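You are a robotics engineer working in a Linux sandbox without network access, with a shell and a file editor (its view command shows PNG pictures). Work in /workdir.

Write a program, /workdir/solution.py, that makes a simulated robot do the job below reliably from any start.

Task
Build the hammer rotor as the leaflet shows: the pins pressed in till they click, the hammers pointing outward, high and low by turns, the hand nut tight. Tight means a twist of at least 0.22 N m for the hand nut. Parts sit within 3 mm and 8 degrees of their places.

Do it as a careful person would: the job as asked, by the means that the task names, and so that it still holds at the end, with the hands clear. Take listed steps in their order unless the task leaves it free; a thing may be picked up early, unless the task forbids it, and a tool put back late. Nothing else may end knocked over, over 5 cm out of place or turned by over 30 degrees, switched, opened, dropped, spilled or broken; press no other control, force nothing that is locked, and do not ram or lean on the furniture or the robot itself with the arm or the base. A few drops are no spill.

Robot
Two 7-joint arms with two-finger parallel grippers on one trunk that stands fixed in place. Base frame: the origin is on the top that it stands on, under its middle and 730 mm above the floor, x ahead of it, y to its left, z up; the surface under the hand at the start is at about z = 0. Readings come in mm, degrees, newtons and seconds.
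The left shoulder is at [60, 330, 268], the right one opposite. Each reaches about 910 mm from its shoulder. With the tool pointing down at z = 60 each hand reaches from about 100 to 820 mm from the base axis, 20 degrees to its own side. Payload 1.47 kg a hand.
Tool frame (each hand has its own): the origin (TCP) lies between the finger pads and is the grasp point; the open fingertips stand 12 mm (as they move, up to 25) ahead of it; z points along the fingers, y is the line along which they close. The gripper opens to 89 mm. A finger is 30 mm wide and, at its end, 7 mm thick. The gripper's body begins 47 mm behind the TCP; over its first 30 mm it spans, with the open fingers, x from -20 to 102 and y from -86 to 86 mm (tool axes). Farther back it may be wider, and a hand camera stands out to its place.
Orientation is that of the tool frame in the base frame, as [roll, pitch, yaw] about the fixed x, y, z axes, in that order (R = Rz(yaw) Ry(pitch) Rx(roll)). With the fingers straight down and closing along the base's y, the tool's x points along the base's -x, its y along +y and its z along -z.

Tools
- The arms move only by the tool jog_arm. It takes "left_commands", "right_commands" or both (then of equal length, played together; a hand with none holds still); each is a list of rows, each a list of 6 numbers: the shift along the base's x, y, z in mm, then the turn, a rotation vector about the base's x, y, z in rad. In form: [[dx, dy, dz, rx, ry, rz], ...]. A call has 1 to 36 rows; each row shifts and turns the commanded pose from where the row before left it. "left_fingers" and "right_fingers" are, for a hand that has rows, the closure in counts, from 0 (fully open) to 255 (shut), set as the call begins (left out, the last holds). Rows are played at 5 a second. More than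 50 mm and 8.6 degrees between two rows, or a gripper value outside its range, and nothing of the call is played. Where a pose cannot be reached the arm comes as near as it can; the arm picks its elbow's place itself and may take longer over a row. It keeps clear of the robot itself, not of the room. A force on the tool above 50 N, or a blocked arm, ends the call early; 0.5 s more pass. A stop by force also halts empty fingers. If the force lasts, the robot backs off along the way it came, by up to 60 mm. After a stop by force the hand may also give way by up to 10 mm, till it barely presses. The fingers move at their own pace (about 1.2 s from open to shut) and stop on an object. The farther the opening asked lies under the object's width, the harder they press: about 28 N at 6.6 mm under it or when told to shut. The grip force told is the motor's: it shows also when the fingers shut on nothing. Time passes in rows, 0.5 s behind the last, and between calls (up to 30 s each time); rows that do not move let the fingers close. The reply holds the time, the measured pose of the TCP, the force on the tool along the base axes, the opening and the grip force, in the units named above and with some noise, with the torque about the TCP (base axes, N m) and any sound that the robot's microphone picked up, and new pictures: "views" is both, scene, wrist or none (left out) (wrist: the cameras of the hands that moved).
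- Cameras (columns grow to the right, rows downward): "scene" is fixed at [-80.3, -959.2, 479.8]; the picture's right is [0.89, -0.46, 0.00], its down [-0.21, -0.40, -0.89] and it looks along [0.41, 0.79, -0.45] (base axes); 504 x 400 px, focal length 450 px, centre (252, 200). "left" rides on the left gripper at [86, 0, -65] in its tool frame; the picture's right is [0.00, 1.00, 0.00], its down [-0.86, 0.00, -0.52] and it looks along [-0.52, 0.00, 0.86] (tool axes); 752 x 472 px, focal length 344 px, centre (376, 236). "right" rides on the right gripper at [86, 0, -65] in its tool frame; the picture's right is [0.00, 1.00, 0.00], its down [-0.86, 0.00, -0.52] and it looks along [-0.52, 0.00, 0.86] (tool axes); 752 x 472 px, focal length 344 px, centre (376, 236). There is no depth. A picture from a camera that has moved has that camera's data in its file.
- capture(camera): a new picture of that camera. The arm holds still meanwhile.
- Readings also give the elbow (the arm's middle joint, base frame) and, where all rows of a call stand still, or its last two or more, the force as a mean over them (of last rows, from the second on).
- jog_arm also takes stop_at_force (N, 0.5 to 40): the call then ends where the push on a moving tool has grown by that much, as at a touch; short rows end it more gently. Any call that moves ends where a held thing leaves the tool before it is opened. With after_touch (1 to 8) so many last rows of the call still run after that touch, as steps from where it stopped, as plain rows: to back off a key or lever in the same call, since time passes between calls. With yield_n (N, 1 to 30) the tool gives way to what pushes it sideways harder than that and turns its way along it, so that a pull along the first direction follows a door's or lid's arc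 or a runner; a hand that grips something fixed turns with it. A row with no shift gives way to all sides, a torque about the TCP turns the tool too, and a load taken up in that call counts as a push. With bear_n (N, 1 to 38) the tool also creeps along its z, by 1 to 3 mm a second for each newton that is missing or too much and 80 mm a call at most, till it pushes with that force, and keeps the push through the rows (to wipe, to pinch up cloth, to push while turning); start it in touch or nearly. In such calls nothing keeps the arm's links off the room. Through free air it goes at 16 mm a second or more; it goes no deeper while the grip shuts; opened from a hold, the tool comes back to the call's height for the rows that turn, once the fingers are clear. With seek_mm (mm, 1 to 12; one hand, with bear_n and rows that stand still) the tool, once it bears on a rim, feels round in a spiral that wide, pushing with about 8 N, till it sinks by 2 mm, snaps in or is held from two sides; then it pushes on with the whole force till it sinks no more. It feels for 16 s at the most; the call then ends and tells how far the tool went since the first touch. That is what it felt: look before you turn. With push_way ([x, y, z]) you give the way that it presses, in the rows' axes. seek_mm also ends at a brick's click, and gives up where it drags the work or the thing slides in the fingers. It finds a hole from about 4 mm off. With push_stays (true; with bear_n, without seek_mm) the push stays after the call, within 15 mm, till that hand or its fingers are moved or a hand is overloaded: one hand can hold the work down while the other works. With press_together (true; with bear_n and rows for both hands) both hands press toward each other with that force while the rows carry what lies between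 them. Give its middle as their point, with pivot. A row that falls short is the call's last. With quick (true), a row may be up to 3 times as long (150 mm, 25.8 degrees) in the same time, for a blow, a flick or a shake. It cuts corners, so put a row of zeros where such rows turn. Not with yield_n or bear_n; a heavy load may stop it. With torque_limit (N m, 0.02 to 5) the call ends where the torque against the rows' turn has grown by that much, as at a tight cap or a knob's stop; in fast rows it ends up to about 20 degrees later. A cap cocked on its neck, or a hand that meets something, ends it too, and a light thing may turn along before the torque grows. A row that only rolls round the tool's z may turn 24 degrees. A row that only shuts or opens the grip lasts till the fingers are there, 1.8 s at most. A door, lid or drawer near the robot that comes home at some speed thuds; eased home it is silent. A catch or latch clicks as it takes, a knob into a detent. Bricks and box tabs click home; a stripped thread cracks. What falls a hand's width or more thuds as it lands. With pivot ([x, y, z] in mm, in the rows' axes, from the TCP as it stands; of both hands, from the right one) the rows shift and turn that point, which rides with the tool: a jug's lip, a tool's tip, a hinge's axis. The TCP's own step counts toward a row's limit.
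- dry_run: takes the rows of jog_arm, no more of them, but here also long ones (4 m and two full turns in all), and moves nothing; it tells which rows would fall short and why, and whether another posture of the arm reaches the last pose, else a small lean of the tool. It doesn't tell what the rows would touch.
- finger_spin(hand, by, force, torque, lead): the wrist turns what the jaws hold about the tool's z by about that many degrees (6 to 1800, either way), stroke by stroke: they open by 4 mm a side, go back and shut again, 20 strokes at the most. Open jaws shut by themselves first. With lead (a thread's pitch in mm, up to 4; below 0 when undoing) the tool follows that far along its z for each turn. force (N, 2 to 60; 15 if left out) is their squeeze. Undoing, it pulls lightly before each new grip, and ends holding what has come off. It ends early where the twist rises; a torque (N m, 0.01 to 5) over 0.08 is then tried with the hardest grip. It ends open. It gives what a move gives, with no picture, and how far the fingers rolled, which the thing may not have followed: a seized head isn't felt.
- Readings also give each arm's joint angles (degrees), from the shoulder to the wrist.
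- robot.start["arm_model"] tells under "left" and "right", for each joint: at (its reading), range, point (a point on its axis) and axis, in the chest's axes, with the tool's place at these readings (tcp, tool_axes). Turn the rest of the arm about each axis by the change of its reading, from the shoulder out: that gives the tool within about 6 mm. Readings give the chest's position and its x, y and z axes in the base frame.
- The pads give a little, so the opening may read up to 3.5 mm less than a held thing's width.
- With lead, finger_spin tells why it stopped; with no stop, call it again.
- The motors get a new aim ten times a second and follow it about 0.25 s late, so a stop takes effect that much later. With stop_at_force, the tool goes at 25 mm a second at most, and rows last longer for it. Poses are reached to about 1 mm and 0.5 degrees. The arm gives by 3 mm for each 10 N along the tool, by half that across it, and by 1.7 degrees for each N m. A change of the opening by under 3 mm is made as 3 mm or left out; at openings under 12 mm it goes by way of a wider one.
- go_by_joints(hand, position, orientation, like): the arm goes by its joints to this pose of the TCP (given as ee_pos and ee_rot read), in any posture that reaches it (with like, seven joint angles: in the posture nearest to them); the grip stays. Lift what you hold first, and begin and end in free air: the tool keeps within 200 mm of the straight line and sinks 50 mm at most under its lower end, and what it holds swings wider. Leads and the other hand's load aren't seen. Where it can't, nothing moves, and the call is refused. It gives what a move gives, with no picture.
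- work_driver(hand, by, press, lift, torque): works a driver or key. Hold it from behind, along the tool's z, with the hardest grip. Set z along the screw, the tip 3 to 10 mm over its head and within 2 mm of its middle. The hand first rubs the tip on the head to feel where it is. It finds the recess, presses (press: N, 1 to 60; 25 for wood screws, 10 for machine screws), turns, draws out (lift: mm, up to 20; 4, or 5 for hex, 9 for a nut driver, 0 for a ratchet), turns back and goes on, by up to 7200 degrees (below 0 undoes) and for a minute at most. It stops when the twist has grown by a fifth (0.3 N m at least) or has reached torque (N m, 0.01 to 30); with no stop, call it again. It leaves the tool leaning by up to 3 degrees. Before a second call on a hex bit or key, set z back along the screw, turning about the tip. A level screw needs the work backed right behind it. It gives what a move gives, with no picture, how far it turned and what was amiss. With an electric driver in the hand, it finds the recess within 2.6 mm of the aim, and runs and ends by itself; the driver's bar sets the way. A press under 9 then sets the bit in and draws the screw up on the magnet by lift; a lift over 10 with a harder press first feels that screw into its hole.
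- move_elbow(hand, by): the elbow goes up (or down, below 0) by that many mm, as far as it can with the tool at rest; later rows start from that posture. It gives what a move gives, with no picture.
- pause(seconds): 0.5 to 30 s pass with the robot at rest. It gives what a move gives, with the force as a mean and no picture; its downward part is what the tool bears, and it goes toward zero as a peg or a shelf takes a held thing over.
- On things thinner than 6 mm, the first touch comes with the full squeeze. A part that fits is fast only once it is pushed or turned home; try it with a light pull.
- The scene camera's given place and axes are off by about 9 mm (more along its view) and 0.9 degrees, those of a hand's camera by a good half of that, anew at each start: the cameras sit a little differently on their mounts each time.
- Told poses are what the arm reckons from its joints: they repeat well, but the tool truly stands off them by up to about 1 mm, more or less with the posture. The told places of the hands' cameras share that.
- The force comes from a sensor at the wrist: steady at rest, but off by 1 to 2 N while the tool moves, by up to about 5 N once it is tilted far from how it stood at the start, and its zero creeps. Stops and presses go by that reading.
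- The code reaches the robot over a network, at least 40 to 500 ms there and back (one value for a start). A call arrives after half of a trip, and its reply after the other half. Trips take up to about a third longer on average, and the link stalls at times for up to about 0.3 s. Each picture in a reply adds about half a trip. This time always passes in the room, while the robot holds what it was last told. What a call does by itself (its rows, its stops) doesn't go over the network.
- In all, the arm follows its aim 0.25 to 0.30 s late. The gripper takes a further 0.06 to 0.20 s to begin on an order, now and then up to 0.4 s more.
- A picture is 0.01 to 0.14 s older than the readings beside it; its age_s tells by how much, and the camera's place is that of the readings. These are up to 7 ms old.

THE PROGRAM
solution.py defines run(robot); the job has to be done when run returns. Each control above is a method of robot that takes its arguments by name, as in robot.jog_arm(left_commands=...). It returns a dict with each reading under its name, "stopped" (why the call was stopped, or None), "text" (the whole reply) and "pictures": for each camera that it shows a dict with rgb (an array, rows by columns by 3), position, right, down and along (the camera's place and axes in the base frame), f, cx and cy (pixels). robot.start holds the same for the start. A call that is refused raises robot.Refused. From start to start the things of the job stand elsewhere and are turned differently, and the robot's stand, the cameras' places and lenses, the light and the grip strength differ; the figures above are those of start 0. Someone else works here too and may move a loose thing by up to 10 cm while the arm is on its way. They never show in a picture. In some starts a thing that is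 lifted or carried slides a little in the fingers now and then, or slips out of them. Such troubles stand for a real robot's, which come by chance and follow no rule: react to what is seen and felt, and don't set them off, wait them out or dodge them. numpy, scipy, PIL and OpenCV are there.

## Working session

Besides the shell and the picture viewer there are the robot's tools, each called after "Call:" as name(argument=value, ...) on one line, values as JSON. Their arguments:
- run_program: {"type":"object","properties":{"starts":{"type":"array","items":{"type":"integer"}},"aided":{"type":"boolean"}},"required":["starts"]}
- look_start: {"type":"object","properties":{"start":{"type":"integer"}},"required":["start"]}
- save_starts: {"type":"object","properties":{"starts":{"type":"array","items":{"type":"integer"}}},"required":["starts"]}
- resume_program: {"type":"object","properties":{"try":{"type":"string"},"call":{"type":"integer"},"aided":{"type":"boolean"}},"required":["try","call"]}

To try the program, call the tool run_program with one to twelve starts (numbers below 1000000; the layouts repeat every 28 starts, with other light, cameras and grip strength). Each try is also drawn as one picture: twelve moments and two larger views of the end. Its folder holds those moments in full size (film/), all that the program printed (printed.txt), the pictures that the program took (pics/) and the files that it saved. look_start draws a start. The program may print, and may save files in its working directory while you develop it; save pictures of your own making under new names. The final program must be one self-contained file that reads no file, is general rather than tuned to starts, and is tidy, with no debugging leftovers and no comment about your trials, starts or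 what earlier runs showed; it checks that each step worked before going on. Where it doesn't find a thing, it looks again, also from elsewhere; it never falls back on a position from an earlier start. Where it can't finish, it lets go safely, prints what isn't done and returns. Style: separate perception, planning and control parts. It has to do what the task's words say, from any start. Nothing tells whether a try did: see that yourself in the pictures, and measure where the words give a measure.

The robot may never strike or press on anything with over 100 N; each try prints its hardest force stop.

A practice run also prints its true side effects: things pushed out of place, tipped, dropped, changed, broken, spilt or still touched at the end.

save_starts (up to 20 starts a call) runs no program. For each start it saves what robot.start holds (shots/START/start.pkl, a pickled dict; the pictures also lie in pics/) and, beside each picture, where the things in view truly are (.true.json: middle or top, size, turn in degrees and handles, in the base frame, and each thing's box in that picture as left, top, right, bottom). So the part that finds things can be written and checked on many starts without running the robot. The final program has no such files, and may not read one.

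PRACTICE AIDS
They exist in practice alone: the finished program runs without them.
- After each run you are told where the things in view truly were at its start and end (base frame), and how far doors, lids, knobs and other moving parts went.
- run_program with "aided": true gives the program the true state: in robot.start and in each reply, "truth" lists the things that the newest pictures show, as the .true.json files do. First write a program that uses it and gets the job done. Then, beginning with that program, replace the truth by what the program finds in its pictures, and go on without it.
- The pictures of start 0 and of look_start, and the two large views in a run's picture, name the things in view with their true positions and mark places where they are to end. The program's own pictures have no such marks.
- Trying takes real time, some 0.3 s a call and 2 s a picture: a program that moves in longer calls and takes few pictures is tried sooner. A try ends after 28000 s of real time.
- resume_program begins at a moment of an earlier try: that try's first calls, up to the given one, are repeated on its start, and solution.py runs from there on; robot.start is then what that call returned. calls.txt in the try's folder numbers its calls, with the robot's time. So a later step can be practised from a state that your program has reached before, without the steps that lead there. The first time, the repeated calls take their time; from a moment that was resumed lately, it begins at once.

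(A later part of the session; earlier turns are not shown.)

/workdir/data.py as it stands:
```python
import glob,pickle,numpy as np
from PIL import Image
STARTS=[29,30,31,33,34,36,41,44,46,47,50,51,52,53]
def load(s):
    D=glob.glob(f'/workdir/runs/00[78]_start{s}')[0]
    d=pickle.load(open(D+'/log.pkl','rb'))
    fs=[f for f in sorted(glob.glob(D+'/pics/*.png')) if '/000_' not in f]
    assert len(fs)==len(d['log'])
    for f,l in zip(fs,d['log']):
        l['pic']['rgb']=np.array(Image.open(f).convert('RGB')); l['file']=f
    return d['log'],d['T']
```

```bash
cd /workdir && cat src/50_job*; cat full.py full3.py
```

```text
# ======================================================================================
# The job: looking round, and building the rotor step by step
# ======================================================================================

TABLE = ((0, -800), (960, 800))
ATTEMPTS = 8


class Lookout:
    """Keeps the world up to date by taking the hand cameras to where they see it."""

    def __init__(self, crew):
        self.crew, self.world = crew, crew.world

    def survey(self, second_look=False):
        return [view for hand in sorted(self.crew.hands, key=lambda hand: hand.parked)
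                for view in self.crew.look_from(hand, survey_poses(hand.kinematics, second_look))]

    def look_round(self, hand, point, distance=300, count=3, skew=0):
        return self.crew.look_from(hand, plan_views(self.world, hand.kinematics, point, distance, count, skew=skew))

    def calibrate(self, hand):
        """Finds the true mount of a hand camera from views of the bare hub."""
        rotor = self.world.rotor
        for _ in range(3):
            point = rotor.pose.p + 40 * UP
            views = self.look_round(hand, point, 350, 2, 25) + self.look_round(hand, point, 225, 3, -25)
            if len(views) >= 3 and (pose := calibrate(views, rotor.pose)):
                rotor.pose = pose
                return
            rotor.pose = find_hub(views[-2:]) or rotor.pose
        raise Mishap(f"the {hand.side} camera does not see the hub well")

    def get_bearings(self):
        world = self.world
        for hand in self.crew.hands:
            self.crew.unwind(hand)
        views = self.survey()
        if not (hub := find_hub(views) or find_hub(self.survey(second_look=True))):
            raise Mishap("the rotor hub is not to be seen")
        world.rotor = Thing(world.rotor_shape(), hub)
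        world.fixtures = world.body + find_fixtures(Survey(views, *TABLE))
        for hand in sorted(self.crew.hands, key=lambda hand: hand.parked):
            self.calibrate(hand)
        self.take_stock(views if length(world.rotor.pose.p - hub.p) < 30 else self.survey())

    def take_stock(self, views):
        """Finds everything in the views, and looks again from elsewhere if something is missing."""
        self.read_table(views)
        if any(map(self.world.missing, PART_COUNTS)):
            self.read_table(views + self.survey(second_look=True))

    def read_table(self, views):
        world = self.world
        survey = Survey(views, *TABLE)
        world.table = survey.table
        world.fixtures = max(world.body + find_fixtures(survey), world.fixtures, key=len)
        if (fit := find_rotor(survey, world.rotor)).quality > SEEN:
            world.rotor.pose = fit.pose
        known, world.parts = world.parts, []
        wanted = {shape: world.missing(shape) for shape in PART_COUNTS}
        world.parts = find_parts(survey, world.things(), wanted, known, world.doubts)

    def rotor_is_there(self, views, blockers=()):
        """Corrects the rotor's pose from the views; False if they do not show it about there."""
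        fit = track(views, self.world.rotor, blockers)
        if fit.quality > SEEN and fit.points > 100:
            self.world.rotor.pose = fit.pose
            return True
        return False

    def look_for_rotor(self, hand):
        """Finds the rotor, and how its hammers point, from several sides; returns those views."""
        rotor = self.world.rotor
        views = self.look_round(hand, rotor.pose.p + 40 * UP, 310)
        fit = find_rotor(Survey(views, rotor.pose.p[:2] - 200, rotor.pose.p[:2] + 200), rotor) if views else Fit(rotor.pose)
        if fit.quality < SEEN:
            raise Mishap("the rotor is not where it was")
        rotor.pose = fit.pose
        for seat in [seat for seat in self.world.mounted if seat.shape is HAMMER]:
            self.is_seated(views, seat)
        return views

    def is_seated(self, views, seat, least=SEEN):
        """Whether the views show a part on that seat; if so, it counts as part of the rotor from now on."""
        fit = find_seated(views, Thing(seat.shape, seat.pose), self.world.rotor_without(seat))
        place = swung(seat.pose, wrap(fit.pose.yaw - seat.pose.yaw), 4) if seat.shape is HAMMER else seat.pose
        off = fit.pose.p - place.p
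        if fit.quality < least or length(off[:2]) > 3 or not -3 < off[2] < 3.5 + NUT_TRAVEL * (seat.shape is NUT):
            return False
        self.world.mount(seat, {HAMMER: fit.pose, NUT: seat.pose.raised(off[2])}.get(seat.shape, seat.pose))
        return True

    def check_seat(self, hand, seat):
        """Makes sure, from where the hand is or else from all round, that a part sits on its seat."""
        views = [hand.look()]
        if not (self.rotor_is_there(views, [Thing(seat.shape, self.world.rotor.pose @ seat.pose)])
                and self.is_seated(views, seat) and seat not in self.world.askew()):
            if not self.is_seated(self.look_for_rotor(hand), seat):
                raise Mishap("it is not to be seen on its seat")


class Job:
    def __init__(self, robot):
        self.crew = Crew(robot)
        self.hands, self.world = self.crew.hands, self.crew.world
        self.lookout = Lookout(self.crew)
        self.seats = [seat for step in leaflet_steps() for seat in step]
        self.clicked = set()
        self.tight = False

    def take(self, hand, part, grasp):
        """Picks up a part from over it; False if it has moved, so that the grasp must be planned anew."""
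        fit = track([hand.look()], part, self.world.things([part]))
        tool = fit.pose @ part.pose.inverse() @ grasp.tool
        try:
            if fit.quality < SEEN:
                raise Mishap(f"the {part.shape.name} is not where it was")
            part.pose = fit.pose
            if length(tool.p - grasp.tool.p) > 3.5:
                return False
            reach_in(hand, tool)
            close_on(hand, grasp.width)
        except Mishap:
            self.world.doubts.append(part.pose.p)
            self.world.failed_grasps.append((hand, grasp.tool))
            hand.move(grasp.hover)
            raise
        self.world.parts.remove(part)
        place = hand.pose.into((tool @ grasp.inhand).p) * [1, 0, 1]
        hand.load, hand.load_width = Thing(part.shape, Pose(place, grasp.inhand.R)), grasp.width
        if not hand.move(hand.aim.raised(LIFT), 8) or not hand.load:
            raise Mishap(f"the {part.shape.name} did not come up in the fingers")
        return True

    def set_down(self, hand):
        """Puts the load on a free spot, upright if the grasp allows it."""
        load = hand.load
        for tool in itertools.islice(plan_set_down(self.world, hand.kinematics, load, hand.load_width, hand.aim), 12):
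            if self.crew.go(hand, tool.raised(LIFT), onward=[tool]):
                if load.shape is PIN and (tool @ load.pose).tilt < 45:
                    lower_onto(hand, tool, SOCKETS.top - BOARD_TOP, 6)
                else:
                    hand.feel_to(tool.raised(-4), 4, 12)
                release(hand, 40)
                pose = side_up(load.shape, tool @ load.pose)
                if pose.R[2, 2] > 0.7:
                    pose = upright(*pose.p[:2], support_heights(pose.p, self.world.fixtures) - load.shape.bottom, pose.yaw)
                self.world.parts.append(Thing(load.shape, pose))
                return
        raise Mishap(f"there is no room to set the {load.shape.name} down")

    def go_to_part(self, seat):
        """Takes a hand over the handiest part for a seat, or else over a part that is in the way of one.

        Returns the hand, the part, the grasp, and whether that grasp takes the part straight to the seat.
        """
        world = self.world
        parts = sorted(world.loose(seat.shape), key=lambda part: part.pose.tilt + length(part.pose.p - world.rotor.pose.p) / 100)
        in_the_way = sorted((other for other in world.parts if other not in parts and gap(other, parts, 40) < 40),
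                            key=lambda other: gap(other, parts, 40))
        for suits, part in [(True, part) for part in parts] + [(False, part) for part in parts + in_the_way]:
            for hand, grasp in plan_fetch(world, self.hands, part, seat) if suits else plan_restage(world, self.hands, part):
                if self.crew.go(hand, grasp.hover, grasp.opening, grasp.in_and_out):
                    return hand, part, grasp, suits
                world.failed_grasps.append((hand, grasp.tool))
        world.failed_grasps.clear()
        world.doubts += [part.pose.p for part in parts]
        raise Mishap(f"no {seat.shape.name} {'can be reached' if parts else 'is to be seen'}")

    def fetch(self, seat):
        """Returns a hand that holds a part for the seat; a part that lies badly is first set down better."""
        for _ in range(6):
            hand, part, grasp, suits = self.go_to_part(seat)
            if self.take(hand, part, grasp):
                if suits:
                    return hand
                self.set_down(hand)
        raise Mishap(f"no {seat.shape.name} could be taken the right way up")

    def line_up(self, hand, seat):
        """Brings the load over its seat, as the camera sees both; returns the tool pose that seats it."""
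        world = self.world
        for _ in range(4):
            load = hand.load
            spin = load and choose_spin(world, hand.kinematics, seat, load.pose, hand.angles[6])
            planned = spin is not None and tool_at_seat(world, seat, spin, load.pose)
            if not planned or not self.crew.go(hand, over_seat(planned, seat), onward=[planned]):
                raise Mishap("the hand cannot bring it to its seat")
            view = hand.look()
            fit = find_load(view, load, [world.rotor])
            if not hand.load or fit.quality < SEEN:
                raise Mishap("it does not lie in the fingers as it did")
            load.pose = fit.pose
            if not self.lookout.rotor_is_there([view], hand.held()):
                self.lookout.look_for_rotor(hand)
            elif length(((tool := tool_at_seat(world, seat, spin, load.pose)).p - planned.p)[:2]) < 3:
                return tool
        raise Mishap("the part and its seat do not stay in line")

    def put_on(self, hand, seat):
        """Lowers the load onto its seat and lets go of it there."""
        rest, enough = {NUT: (NUT_TRAVEL, 1.6), PIN: (4, 4)}.get(seat.shape, (0, 6))
        for _ in range(3):
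            tool = self.line_up(hand, seat)
            hand.heard_click = False
            if lower_onto(hand, tool.raised(rest), entry_height(seat) - rest, enough) or not hand.load:
                break
            hand.feel_to(hand.aim.at_height(over_seat(tool, seat).p[2]), 12, 25)
        else:
            raise Mishap("it does not go onto its seat")
        if hand.load and seat.shape is PIN:
            self.press_pin(hand, seat, (9, 12, 15))
        if hand.load and seat.shape is NUT:
            self.start_thread(hand)
        release(hand, max(140 - hand.pose.p[2], 35))

    def press_pin(self, hand, seat, forces):
        """Presses on the pin that the hand holds or touches, until it clicks."""
        centre = hand.held()[0].pose.p if hand.load else hand.aim.p
        ends = [free_turn(self.world, hand.kinematics, hand.aim.raised(3), hand.opening, centre, most) for most in (20, -20)]
        twist_in(hand, centre, ends, forces)
        if hand.heard_click:
            self.clicked.add(seat)

    def start_thread(self, hand):
        """Turns the held nut about the shaft as far as the wrist allows, so that its thread catches."""
        centre = self.world.rotor.pose.p
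        end = free_turn(self.world, hand.kinematics, hand.aim, hand.opening, centre, -200)
        hand.play([turned(hand.aim, centre, angle).raised(NUT_PITCH * angle / 360)
                   for angle in np.linspace(0, end, int(-end / 8) + 2)], torque_limit=0.15)

    def fill(self, seat):
        if seat not in self.world.mounted:
            hand = self.fetch(seat)
            self.put_on(hand, seat)
            self.lookout.check_seat(hand, seat)
        if seat.shape is PIN and seat not in self.clicked:
            self.press_home(seat)
        if seat.shape is HAMMER:
            self.point_hammers()

    def press_home(self, seat):
        """Presses with the shut fingertips on a pin that stands in its hole but has not clicked."""
        top = self.world.rotor.pose.out(seat.pose.p + PIN.top * UP)
        for hand, turned_by in itertools.product(self.crew.nearest_first(top), (0, 60, -60, 120, -120)):
            tool = Pose(top + fingertip(0) * UP, about_z(hand.kinematics.bearing(top) + 180 + turned_by) @ FINGERS_DOWN)
            if gap(Thing(hand_shape(0), tool), self.world.fixtures) > 15 and self.crew.go(hand, tool.raised(50), 0, [tool]):
                before, hand.heard_click = self.world.rotor.pose, False
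                if not self.lookout.rotor_is_there([hand.look()]):
                    raise Mishap("the rotor is not where it was")
                tool = self.world.rotor.pose @ before.inverse() @ tool
                if hand.feel_to(tool.raised(-5), 6) and hand.above(tool) > -2:
                    self.press_pin(hand, seat, (18, 28, 36))
                hand.move(tool.raised(50))
                break
        if seat not in self.clicked:
            raise Mishap("it does not click home")

    def point_hammers(self):
        """Swings each hammer that has turned on its pin outward again."""
        for _ in range(8):
            if not any(map(self.swing_hammer, self.world.askew())):
                break

    def swing_hammer(self, seat):
        """Guides a hammer outward between the fingers, and looks at the outcome; False if no hand gets there."""
        width = GRIPS[HAMMER][0]
        for hand in self.crew.nearest_first(self.world.rotor.pose.p):
            arc = plan_swing(self.world, hand.kinematics, seat)
            if arc and self.crew.go(hand, arc[0].at_height(150), width + 14, [arc[0], arc[-1]]):
                if not hand.feel_to(arc[0], 5, 25):
                    hand.set_opening(width + 2)
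                    hand.play(arc[1:], stop_at_force=8)
                    hand.set_opening(width + 14)
                hand.move(hand.aim.at_height(150))
                self.lookout.look_for_rotor(hand)
                return True
        return False

    def tighten(self, seat):
        """Screws the nut down until it withstands the twist, and looks whether it lies on the washer."""
        world = self.world
        for hand in self.crew.nearest_first(world.rotor.pose.p):
            tool, stroke = plan_stroke(world, hand.kinematics, world.rotor.pose @ world.mounted[seat])
            onward = [screwed(tool, angle) for angle in np.linspace(0, stroke, 4)]
            if stroke >= 70 and self.crew.go(hand, tool.raised(35), GRIPS[NUT][0] + 14, onward):
                break
        else:
            raise Mishap("no hand can turn it")
        before = world.rotor.pose
        if not self.lookout.rotor_is_there([hand.look()]):
            raise Mishap("the rotor is not where it was")
        tool = tool.shifted(world.rotor.pose.p - before.p)
        reach_in(hand, tool)
        twist = screw_down(hand, stroke, world.mounted[seat].p[2] - seat.pose.p[2] + 3)
        hand.move(hand.aim.raised(35))
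        world.mount(seat, seat.pose)
        views = self.lookout.look_for_rotor(hand)
        if not self.lookout.is_seated(views, seat) or world.mounted[seat].p[2] > seat.pose.p[2] + 2.5:
            raise Mishap("it does not lie on the washer")
        if twist < TIGHT:
            raise Mishap(f"it withstood only {twist:.2f} N m")
        self.tight = True
        print(f"The hand nut withstood {twist:.2f} N m.")

    def finish(self, seat):
        if not self.tight:
            self.tighten(seat)
        else:
            self.lookout.look_for_rotor(self.crew.nearest_first(self.world.rotor.pose.p)[0])
        self.point_hammers()
        if self.world.askew(7.5):
            raise Mishap("a hammer does not point outward")

    def recover(self, seat):
        """Frees the hands and looks at everything afresh, closely where the trouble was."""
        hand = min(self.hands, key=lambda hand: hand.parked)
        place = (hand.pose @ upright(0, 0, fingertip(hand.opening))).at_height(20).p
        back_off(hand)
        if hand.load:
            self.set_down(hand)
        views = self.lookout.look_round(hand, place)
        if (seat not in self.world.mounted and length((place - self.world.rotor.pose.out(seat.pose.p))[:2]) < 30
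                and self.lookout.rotor_is_there(views) and self.lookout.is_seated(views, seat, CLEARLY_SEEN)):
            return
        self.lookout.take_stock(views + self.lookout.survey())

    def persist(self, label, step, seat=None):
        """Does a step, and after a mishap tries it again; the work at a seat from a fresh look at things."""
        for attempt in range(ATTEMPTS):
            try:
                if attempt and seat:
                    self.recover(seat)
                return step(seat) if seat else step()
            except Mishap as mishap:
                print(f"{label}: {mishap}")
        raise Mishap(f"Gave up at: {label}")

    def build(self):
        self.persist("first look", self.lookout.get_bearings)
        for seat in self.seats:
            self.persist(seat.label, self.fill, seat)
        self.persist("tightening the hand nut", self.finish, self.seats[-1])

    def clear_hands(self):
        """Lets go of anything held where it cannot fall, and takes the arms out of the way."""
        for hand in self.hands:
            with suppress(Mishap):
                back_off(hand)
                if hand.load:
                    self.set_down(hand)
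            with suppress(Mishap):
                if hand.load:
                    hand.feel_to(hand.aim.at_height(0), 4, 25)
                    release(hand, 40)
                self.crew.park(hand)

    def undone(self):
        return ([f"{seat.label} is not on the rotor" for seat in self.seats if seat not in self.world.mounted]
                + [f"{seat.label} has not clicked" for seat in self.world.mounted
                   if seat.shape is PIN and seat not in self.clicked]
                + [f"{seat.label} does not point outward" for seat in self.world.askew(7.5)]
                + ["the hand nut is not tight"] * (not self.tight))


def run(robot):
    job = Job(robot)
    try:
        job.build()
        print("The rotor is built.")
    except Mishap as mishap:
        print(mishap, *job.undone(), sep="\nNot done: ")
    finally:
        job.clear_hands()
def main(job):
    try:
        job.build(); print('built')
    except Mishap as m:
        print(m, job.undone())
    job.clear_hands()
def main(job):
    import random
    rnd = random.Random(int(abs(job.hands[0].pose.p.sum() * 10) + job.hands[0].robot.start['pictures']['scene']['rgb'][::40, ::40].sum()))
    W = {PIN: 1, LONG: .5, SHORT: .5, HAMMER: 1, DISC: 2, WASHER: 8, NUT: 8}
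    drops = rnd.choices(job.seats, [W[s.shape] for s in job.seats], k=4)
    soft = [rnd.choice(job.seats[:4])]
    line_up, play, press_pin = Job.line_up, Hand.play, Job.press_pin
    armed = []
    def lu(self, hand, seat):
        if seat in drops:
            drops.remove(seat); armed.append(seat)
        return line_up(self, hand, seat)
    def pl(self, poses, opening=None, **k):
        if armed and self.load and len(poses) > 3:
            seat = armed.pop(); n = rnd.randrange(1, len(poses) - 2)
            if not play(self, poses[:n]): return False
            play(self, poses[n:n + 3], self.opening + 8); self.load = None
            log('## dropped', seat.label, n, len(poses), poses[n].p.round(), 'rotor', job.world.rotor.pose.p.round())
            raise Mishap('injected')
        return play(self, poses, opening, **k)
    def pp(self, hand, seat, forces):
        if seat in soft and not hand.heard_click:
            soft.remove(seat); log('## not pressed', seat.label); return
        press_pin(self, hand, seat, forces)
    Job.line_up, Hand.play, Job.press_pin = lu, pl, pp
    try:
        job.build(); print('built')
    except Mishap as m:
        print(m, job.undone())
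    job.clear_hands()
```

```bash
cd /workdir && diff src_bak4/40_control.py src/40_control.py; cat dbg.py; cat lg; cat t34.py; ls runs | tail -30
```

```text
7c7
< DEEPEST = 8.0
---
> DEEPEST = 7.0
145,146c145,146
<         poses = route(self.world, hand.kinematics, hand.aim, goal, shape)
<         return poses if poses and hand.can_play(poses, onward) else None
---
>         ways = routes(self.world, hand.kinematics, hand.aim, goal, shape)
>         return next((poses for poses in ways if hand.can_play(poses, onward)), None)
214c214
<             hand.feel_to(tool.raised(-6), force, 12)
---
>             hand.feel_to(tool.raised(-DEEPEST - 3), force, 12)
218c218
<             hand.feel_to(hand.aim.at_height(tool.p[2] - 6), 9, 12)
---
>             hand.feel_to(hand.aim.at_height(tool.p[2] - DEEPEST - 3), 9, 12)


# ---- development harness ----
import pickle, time, base64, traceback, re
np.set_printoptions(precision=2, suppress=True, linewidth=200)
_SHAPES = {v.name: v for v in list(globals().values()) if isinstance(v, Shape)}
_LOG = open('log.txt', 'w')
_print = print
def log(*a):
    _print(*a, file=_LOG, flush=True)
def print(*a):
    log('##', *a); _print(*a)

class Logged:
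    def __init__(self, robot):
        self._r, self.start, self.Refused, self.n = robot, robot.start, robot.Refused, 0
    def __getattr__(self, name):
        f = getattr(self._r, name)
        def call(**kw):
            r = f(**kw); self.n += 1
            if r.get('pictures') and 'truth' in r: _TRUTH[:] = r['truth']
            side = kw.get('hand') or ('left' if 'left_commands' in kw else 'right' if 'right_commands' in kw else self.__dict__.get('last', 'left'))
            self.last = side
            args = {k: (len(v) if 'commands' in k else v) for k, v in kw.items() if k not in ('like', 'position', 'orientation')}
            if name == 'dry_run':
                if 'fall short' in r['text']: log(self.n, name, args, r['text'][:400])
            else:
                extra = [l for l in r['text'].split('\n') if not re.match(r'(time|left_|right_|chest|left joints|right joints)', l)]
                log(self.n, 't%.0f cpu%.0f' % (r.get('time', -1), time.process_time()), name, args, r.get(side + '_ee_pos'), r.get(side + '_ee_rot'), 'F', r.get(side + '_force'), 'T', r.get(side + '_torque'),
                    'w', r.get(side + '_grip_width'), r.get(side + '_finger_force'), 'q', np.round(r.get(side + '_joint angles')).astype(int).tolist(), 'ez%d' % r[side + '_elbow'][2], 'STOP' if r['stopped'] else '', '|', ' '.join(extra).replace("; the commanded pose now lies on the row's line, as far along as the tool got", '').replace('the force on the tool changed by as much as was asked', 'asked force')[:500])
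            return r
        return call

def dump(job):
    w = job.world
    t = lambda x: (x.shape.name, x.pose.p.tolist(), x.pose.R.tolist())
    return dict(fixtures=[t(x) for x in w.fixtures], parts=[t(x) for x in w.parts], rotor=t(w.rotor) if w.rotor else None,
                members=[t(x) for x in w.rotor.shape.members] if w.rotor else [],
                mounted={s.label: (p.p.tolist(), p.R.tolist()) for s, p in w.mounted.items()}, clicked=[s.label for s in job.clicked], tight=job.tight,
                hands={h.side: (h.mount.error.p.tolist(), h.mount.error.R.tolist(), h.mount.known, h.parked, t(h.load) if h.load else None, h.load_width) for h in job.hands})

class _Bare:
    def is_bare(self, p, r): return 150 < p[0] < 620

def restore(job, d):
    w = job.world
    P = lambda p, R: Pose(np.array(p), np.array(R))
    t = lambda x: Thing(_SHAPES[x[0]], P(*x[1:]))
    w.fixtures, w.parts = [t(x) for x in d['fixtures']], [t(x) for x in d['parts']]
    S = {s.label: s for s in job.seats}
    w.mounted = {S[k]: P(*v) for k, v in d['mounted'].items()}
    w.rotor = Thing(w.rotor_shape(), P(*d['rotor'][1:])) if d['rotor'] else None
    w.table = _Bare()
    job.clicked, job.tight = {S[k] for k in d['clicked']}, d['tight']
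    for h in job.hands:
        p, R, k, parked, load, h.load_width = d['hands'][h.side]
        h.mount.error, h.mount.known, h.parked, h.load = P(p, R), k, parked, t(load) if load else None

_REC = []
_TRUTH = []
def mark(job, tag=''):
    _REC.append(dict(n=job.hands[0].robot.n, tag=tag, state=dump(job)))
    log('== mark', job.hands[0].robot.n, tag, 'cpu%.0f wall%.0f' % (time.process_time(), time.time() - _T0))
_T0 = time.time()

def spy(name, after, owner=None):
    f = getattr(owner, name) if owner else globals()[name]
    def g(*a, **k):
        r = f(*a, **k)
        try: after(r, *a, **k)
        except Exception: log(traceback.format_exc())
        return r
    setattr(owner, name, g) if owner else globals().__setitem__(name, g)
def _d(a, b): return '%s %s' % ((a.p - b.p).round(1), np.degrees(rotvec_of(a.R @ b.R.T)).round(1))
def _q(f): return 'q%.2f n%d' % (f.quality, f.points)
def _true(name, p):
    c = [t for t in _TRUTH if t['name'].endswith(name)]
    if not c: return ''
    t = min(c, key=lambda t: length(np.array(t['centre']) - p))
    return 'TRUE-est %s y%s T%s' % ((np.array(t['centre']) - p).round(1), t.get('yaw'), t.get('tilt'))
spy('track', lambda r, v, t, *a, **k: log('  # track', t.shape.name, _d(r.pose, t.pose), _q(r), _true('hub' if t.shape.name == 'rotor' else t.shape.name, r.pose.p + 53 * UP * (t.shape.name == 'rotor'))))
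spy('find_load', lambda r, v, l, *a: log('  # load', _d(r.pose, l.pose), _q(r), _true(l.shape.name, (v.tool @ r.pose).p)))
spy('find_seated', lambda r, v, s, w: log('  # seated', s.shape.name, round(s.pose.yaw), _d(s.pose.inverse() @ r.pose, upright(0, 0, 0)), _q(r)))
spy('find_rotor', lambda r, s, t: log('  # find_rotor', _d(r.pose, t.pose), _q(r)))
spy('find_hub', lambda r, v: log('  # find_hub', r and r.p))
spy('calibrate', lambda r, v, g: log('  # calibrate', len(v), r and _d(r, g), v[0].mount.error.p, [round(judge([x], HUB, r or g).quality, 2) for x in v]))
spy('find_parts', lambda r, s, th, *a: log('  # parts', *['%s %s%s q%.2f;' % (p.shape.name[:5], ','.join('%.0f' % c for c in p.pose.p), ' T%d' % p.pose.tilt * int(p.pose.tilt > 1), judge(s.views_of(p.pose.p, th), p.shape, p.pose, th).quality) for p in sorted(r, key=lambda p: p.shape.name)]))
spy('read_table', lambda r, lo, v: log('  # fixtures', [(t.shape.name, t.pose.p.round().tolist(), round(t.pose.yaw)) for t in lo.world.fixtures[3:]]), Lookout)
spy('go_to_part', lambda r, j, s: log('  # plan', s.label, r[0].side, r[1].pose.p.round(), 'T%d' % r[1].pose.tilt, 'direct' if r[3] else 'RESTAGE', 'lean%d' % r[2].tool.tilt, r[2].inhand.p, 'cost%.1f' % r[2].cost), Job)
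spy('lower_onto', lambda r, h, t, e, n: log('  # lowered', r, (h.pose.p - t.p).round(1), 'entry', round(e, 1)))
spy('persist', lambda r, j, label, *a: mark(j, 'done ' + label), Job)
spy('fetch', lambda r, j, s: mark(j, 'holding ' + s.label), Job)
spy('set_down', lambda r, j, h: mark(j, 'set down'), Job)
_recover = Job.recover
def _rec(job, seat): mark(job, 'recover'); _recover(job, seat)
Job.recover = _rec

def run(robot):
    robot = Logged(robot)
    robot.n = OFFSET
    job = Job(robot)
    init = View.__init__
    def recording(self, picture, mount, tool, opening):
        init(self, picture, mount, tool, opening)
        _REC.append(dict(n=robot.n, tag='view', side=[h.side for h in job.hands if h.mount is mount][0], pic={k: v for k, v in picture.items() if k != 'rgb'},
                         tool=(tool.p, tool.R), opening=opening, state=dump(job), truth=list(_TRUTH)))
    View.__init__ = recording
    try:
        if STATE:
            restore(job, STATE); job.lookout.get_bearings = lambda: None
        main(job)
    except Exception:
        print(traceback.format_exc())
    mark(job, 'end')
    import resource; log('maxrss', resource.getrusage(resource.RUSAGE_SELF).ru_maxrss // 1024)
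    pickle.dump(dict(rec=_REC, start={**{k: v for k, v in robot.start.items() if k != 'pictures'}, 'arm_model': ARM_MODEL or robot.start['arm_model']}), open('rec.pkl', 'wb'))
#!/bin/bash
# lg [run-prefix] : compact log of a run (default newest)
d=$(ls -d /workdir/runs/${1}* | tail -1)
sed -E "s/ cpu[0-9]+//; s/'(left|right)_commands': /\1 /; s/'(left|right)_fingers': /f/; s/jog_arm //; s/ q \[[^]]*\]//; s/'//g; s/, / /g" $d/log.txt
from t20 import *
src=open('dbg.py').read(); exec(src[src.index('def dump'):src.index('class _Bare')])
import dev,os
def jobat(run,d,count=19,fresh=False):
    job=loadjob(run,d); f=f'v/job_{run}_{d}.pkl'
    for h in job.hands: h.load=None
    if os.path.exists(f) and not fresh:
        st,bare,low=pickle.load(open(f,'rb')); dev.restore(job,st); job.world.table=TableTop(bare,low); return job
    R=pickle.load(open(glob.glob(f'runs/{run}*')[0]+'/rec.pkl','rb'))['rec']
    V=list(loadrun(run,[r['n'] for r in R if r['tag']=='view' and r['n']>d][:count]).values())
    t=time.time(); job.lookout.read_table(V); print('t %.0f'%(time.time()-t))
    T={(t['name'],tuple(t['centre'])):t for v in V for t in v.truth or []}
    for p in job.world.parts:
        c=[t for t in T.values() if t['name'].endswith(p.shape.name)]
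        if c:
            t=min(c,key=lambda t:length(np.array(t['centre'])-p.pose.p)); e=np.array(t['centre'])-p.pose.p
            if length(e)>3 or p.pose.tilt>5: print(p.shape.name,p.pose.p,'T%d'%p.pose.tilt,e,t.get('tilt'))
    print('missing',{s.name:job.world.missing(s) for s in PART_COUNTS if job.world.missing(s)})
    pickle.dump((dump(job),job.world.table.bare,job.world.table.low),open(f,'wb')); job.V=V; return job
if __name__=='__main__':
    for a in sys.argv[1:]:
        run,d=a.split(':'); job=jobat(run,int(d),fresh=True); print(run,plans(job,[p for p in job.world.parts if p.pose.tilt>5 or length(p.pose.p-job.world.rotor.pose.p)<150]))
021_start122
021_start123
021_start131
021_start137
022_start122
023_start122
024_start142
024_start150
024_start152
024_start153
024_start154
024_start155
024_start156
024_start157
024_start158
024_start159
024_start160
024_start165
025_start160
025_start196
025_start197
025_start199
025_start200
025_start201
025_start217
025_start218
025_start219
025_start220
025_start222
025_start223
```

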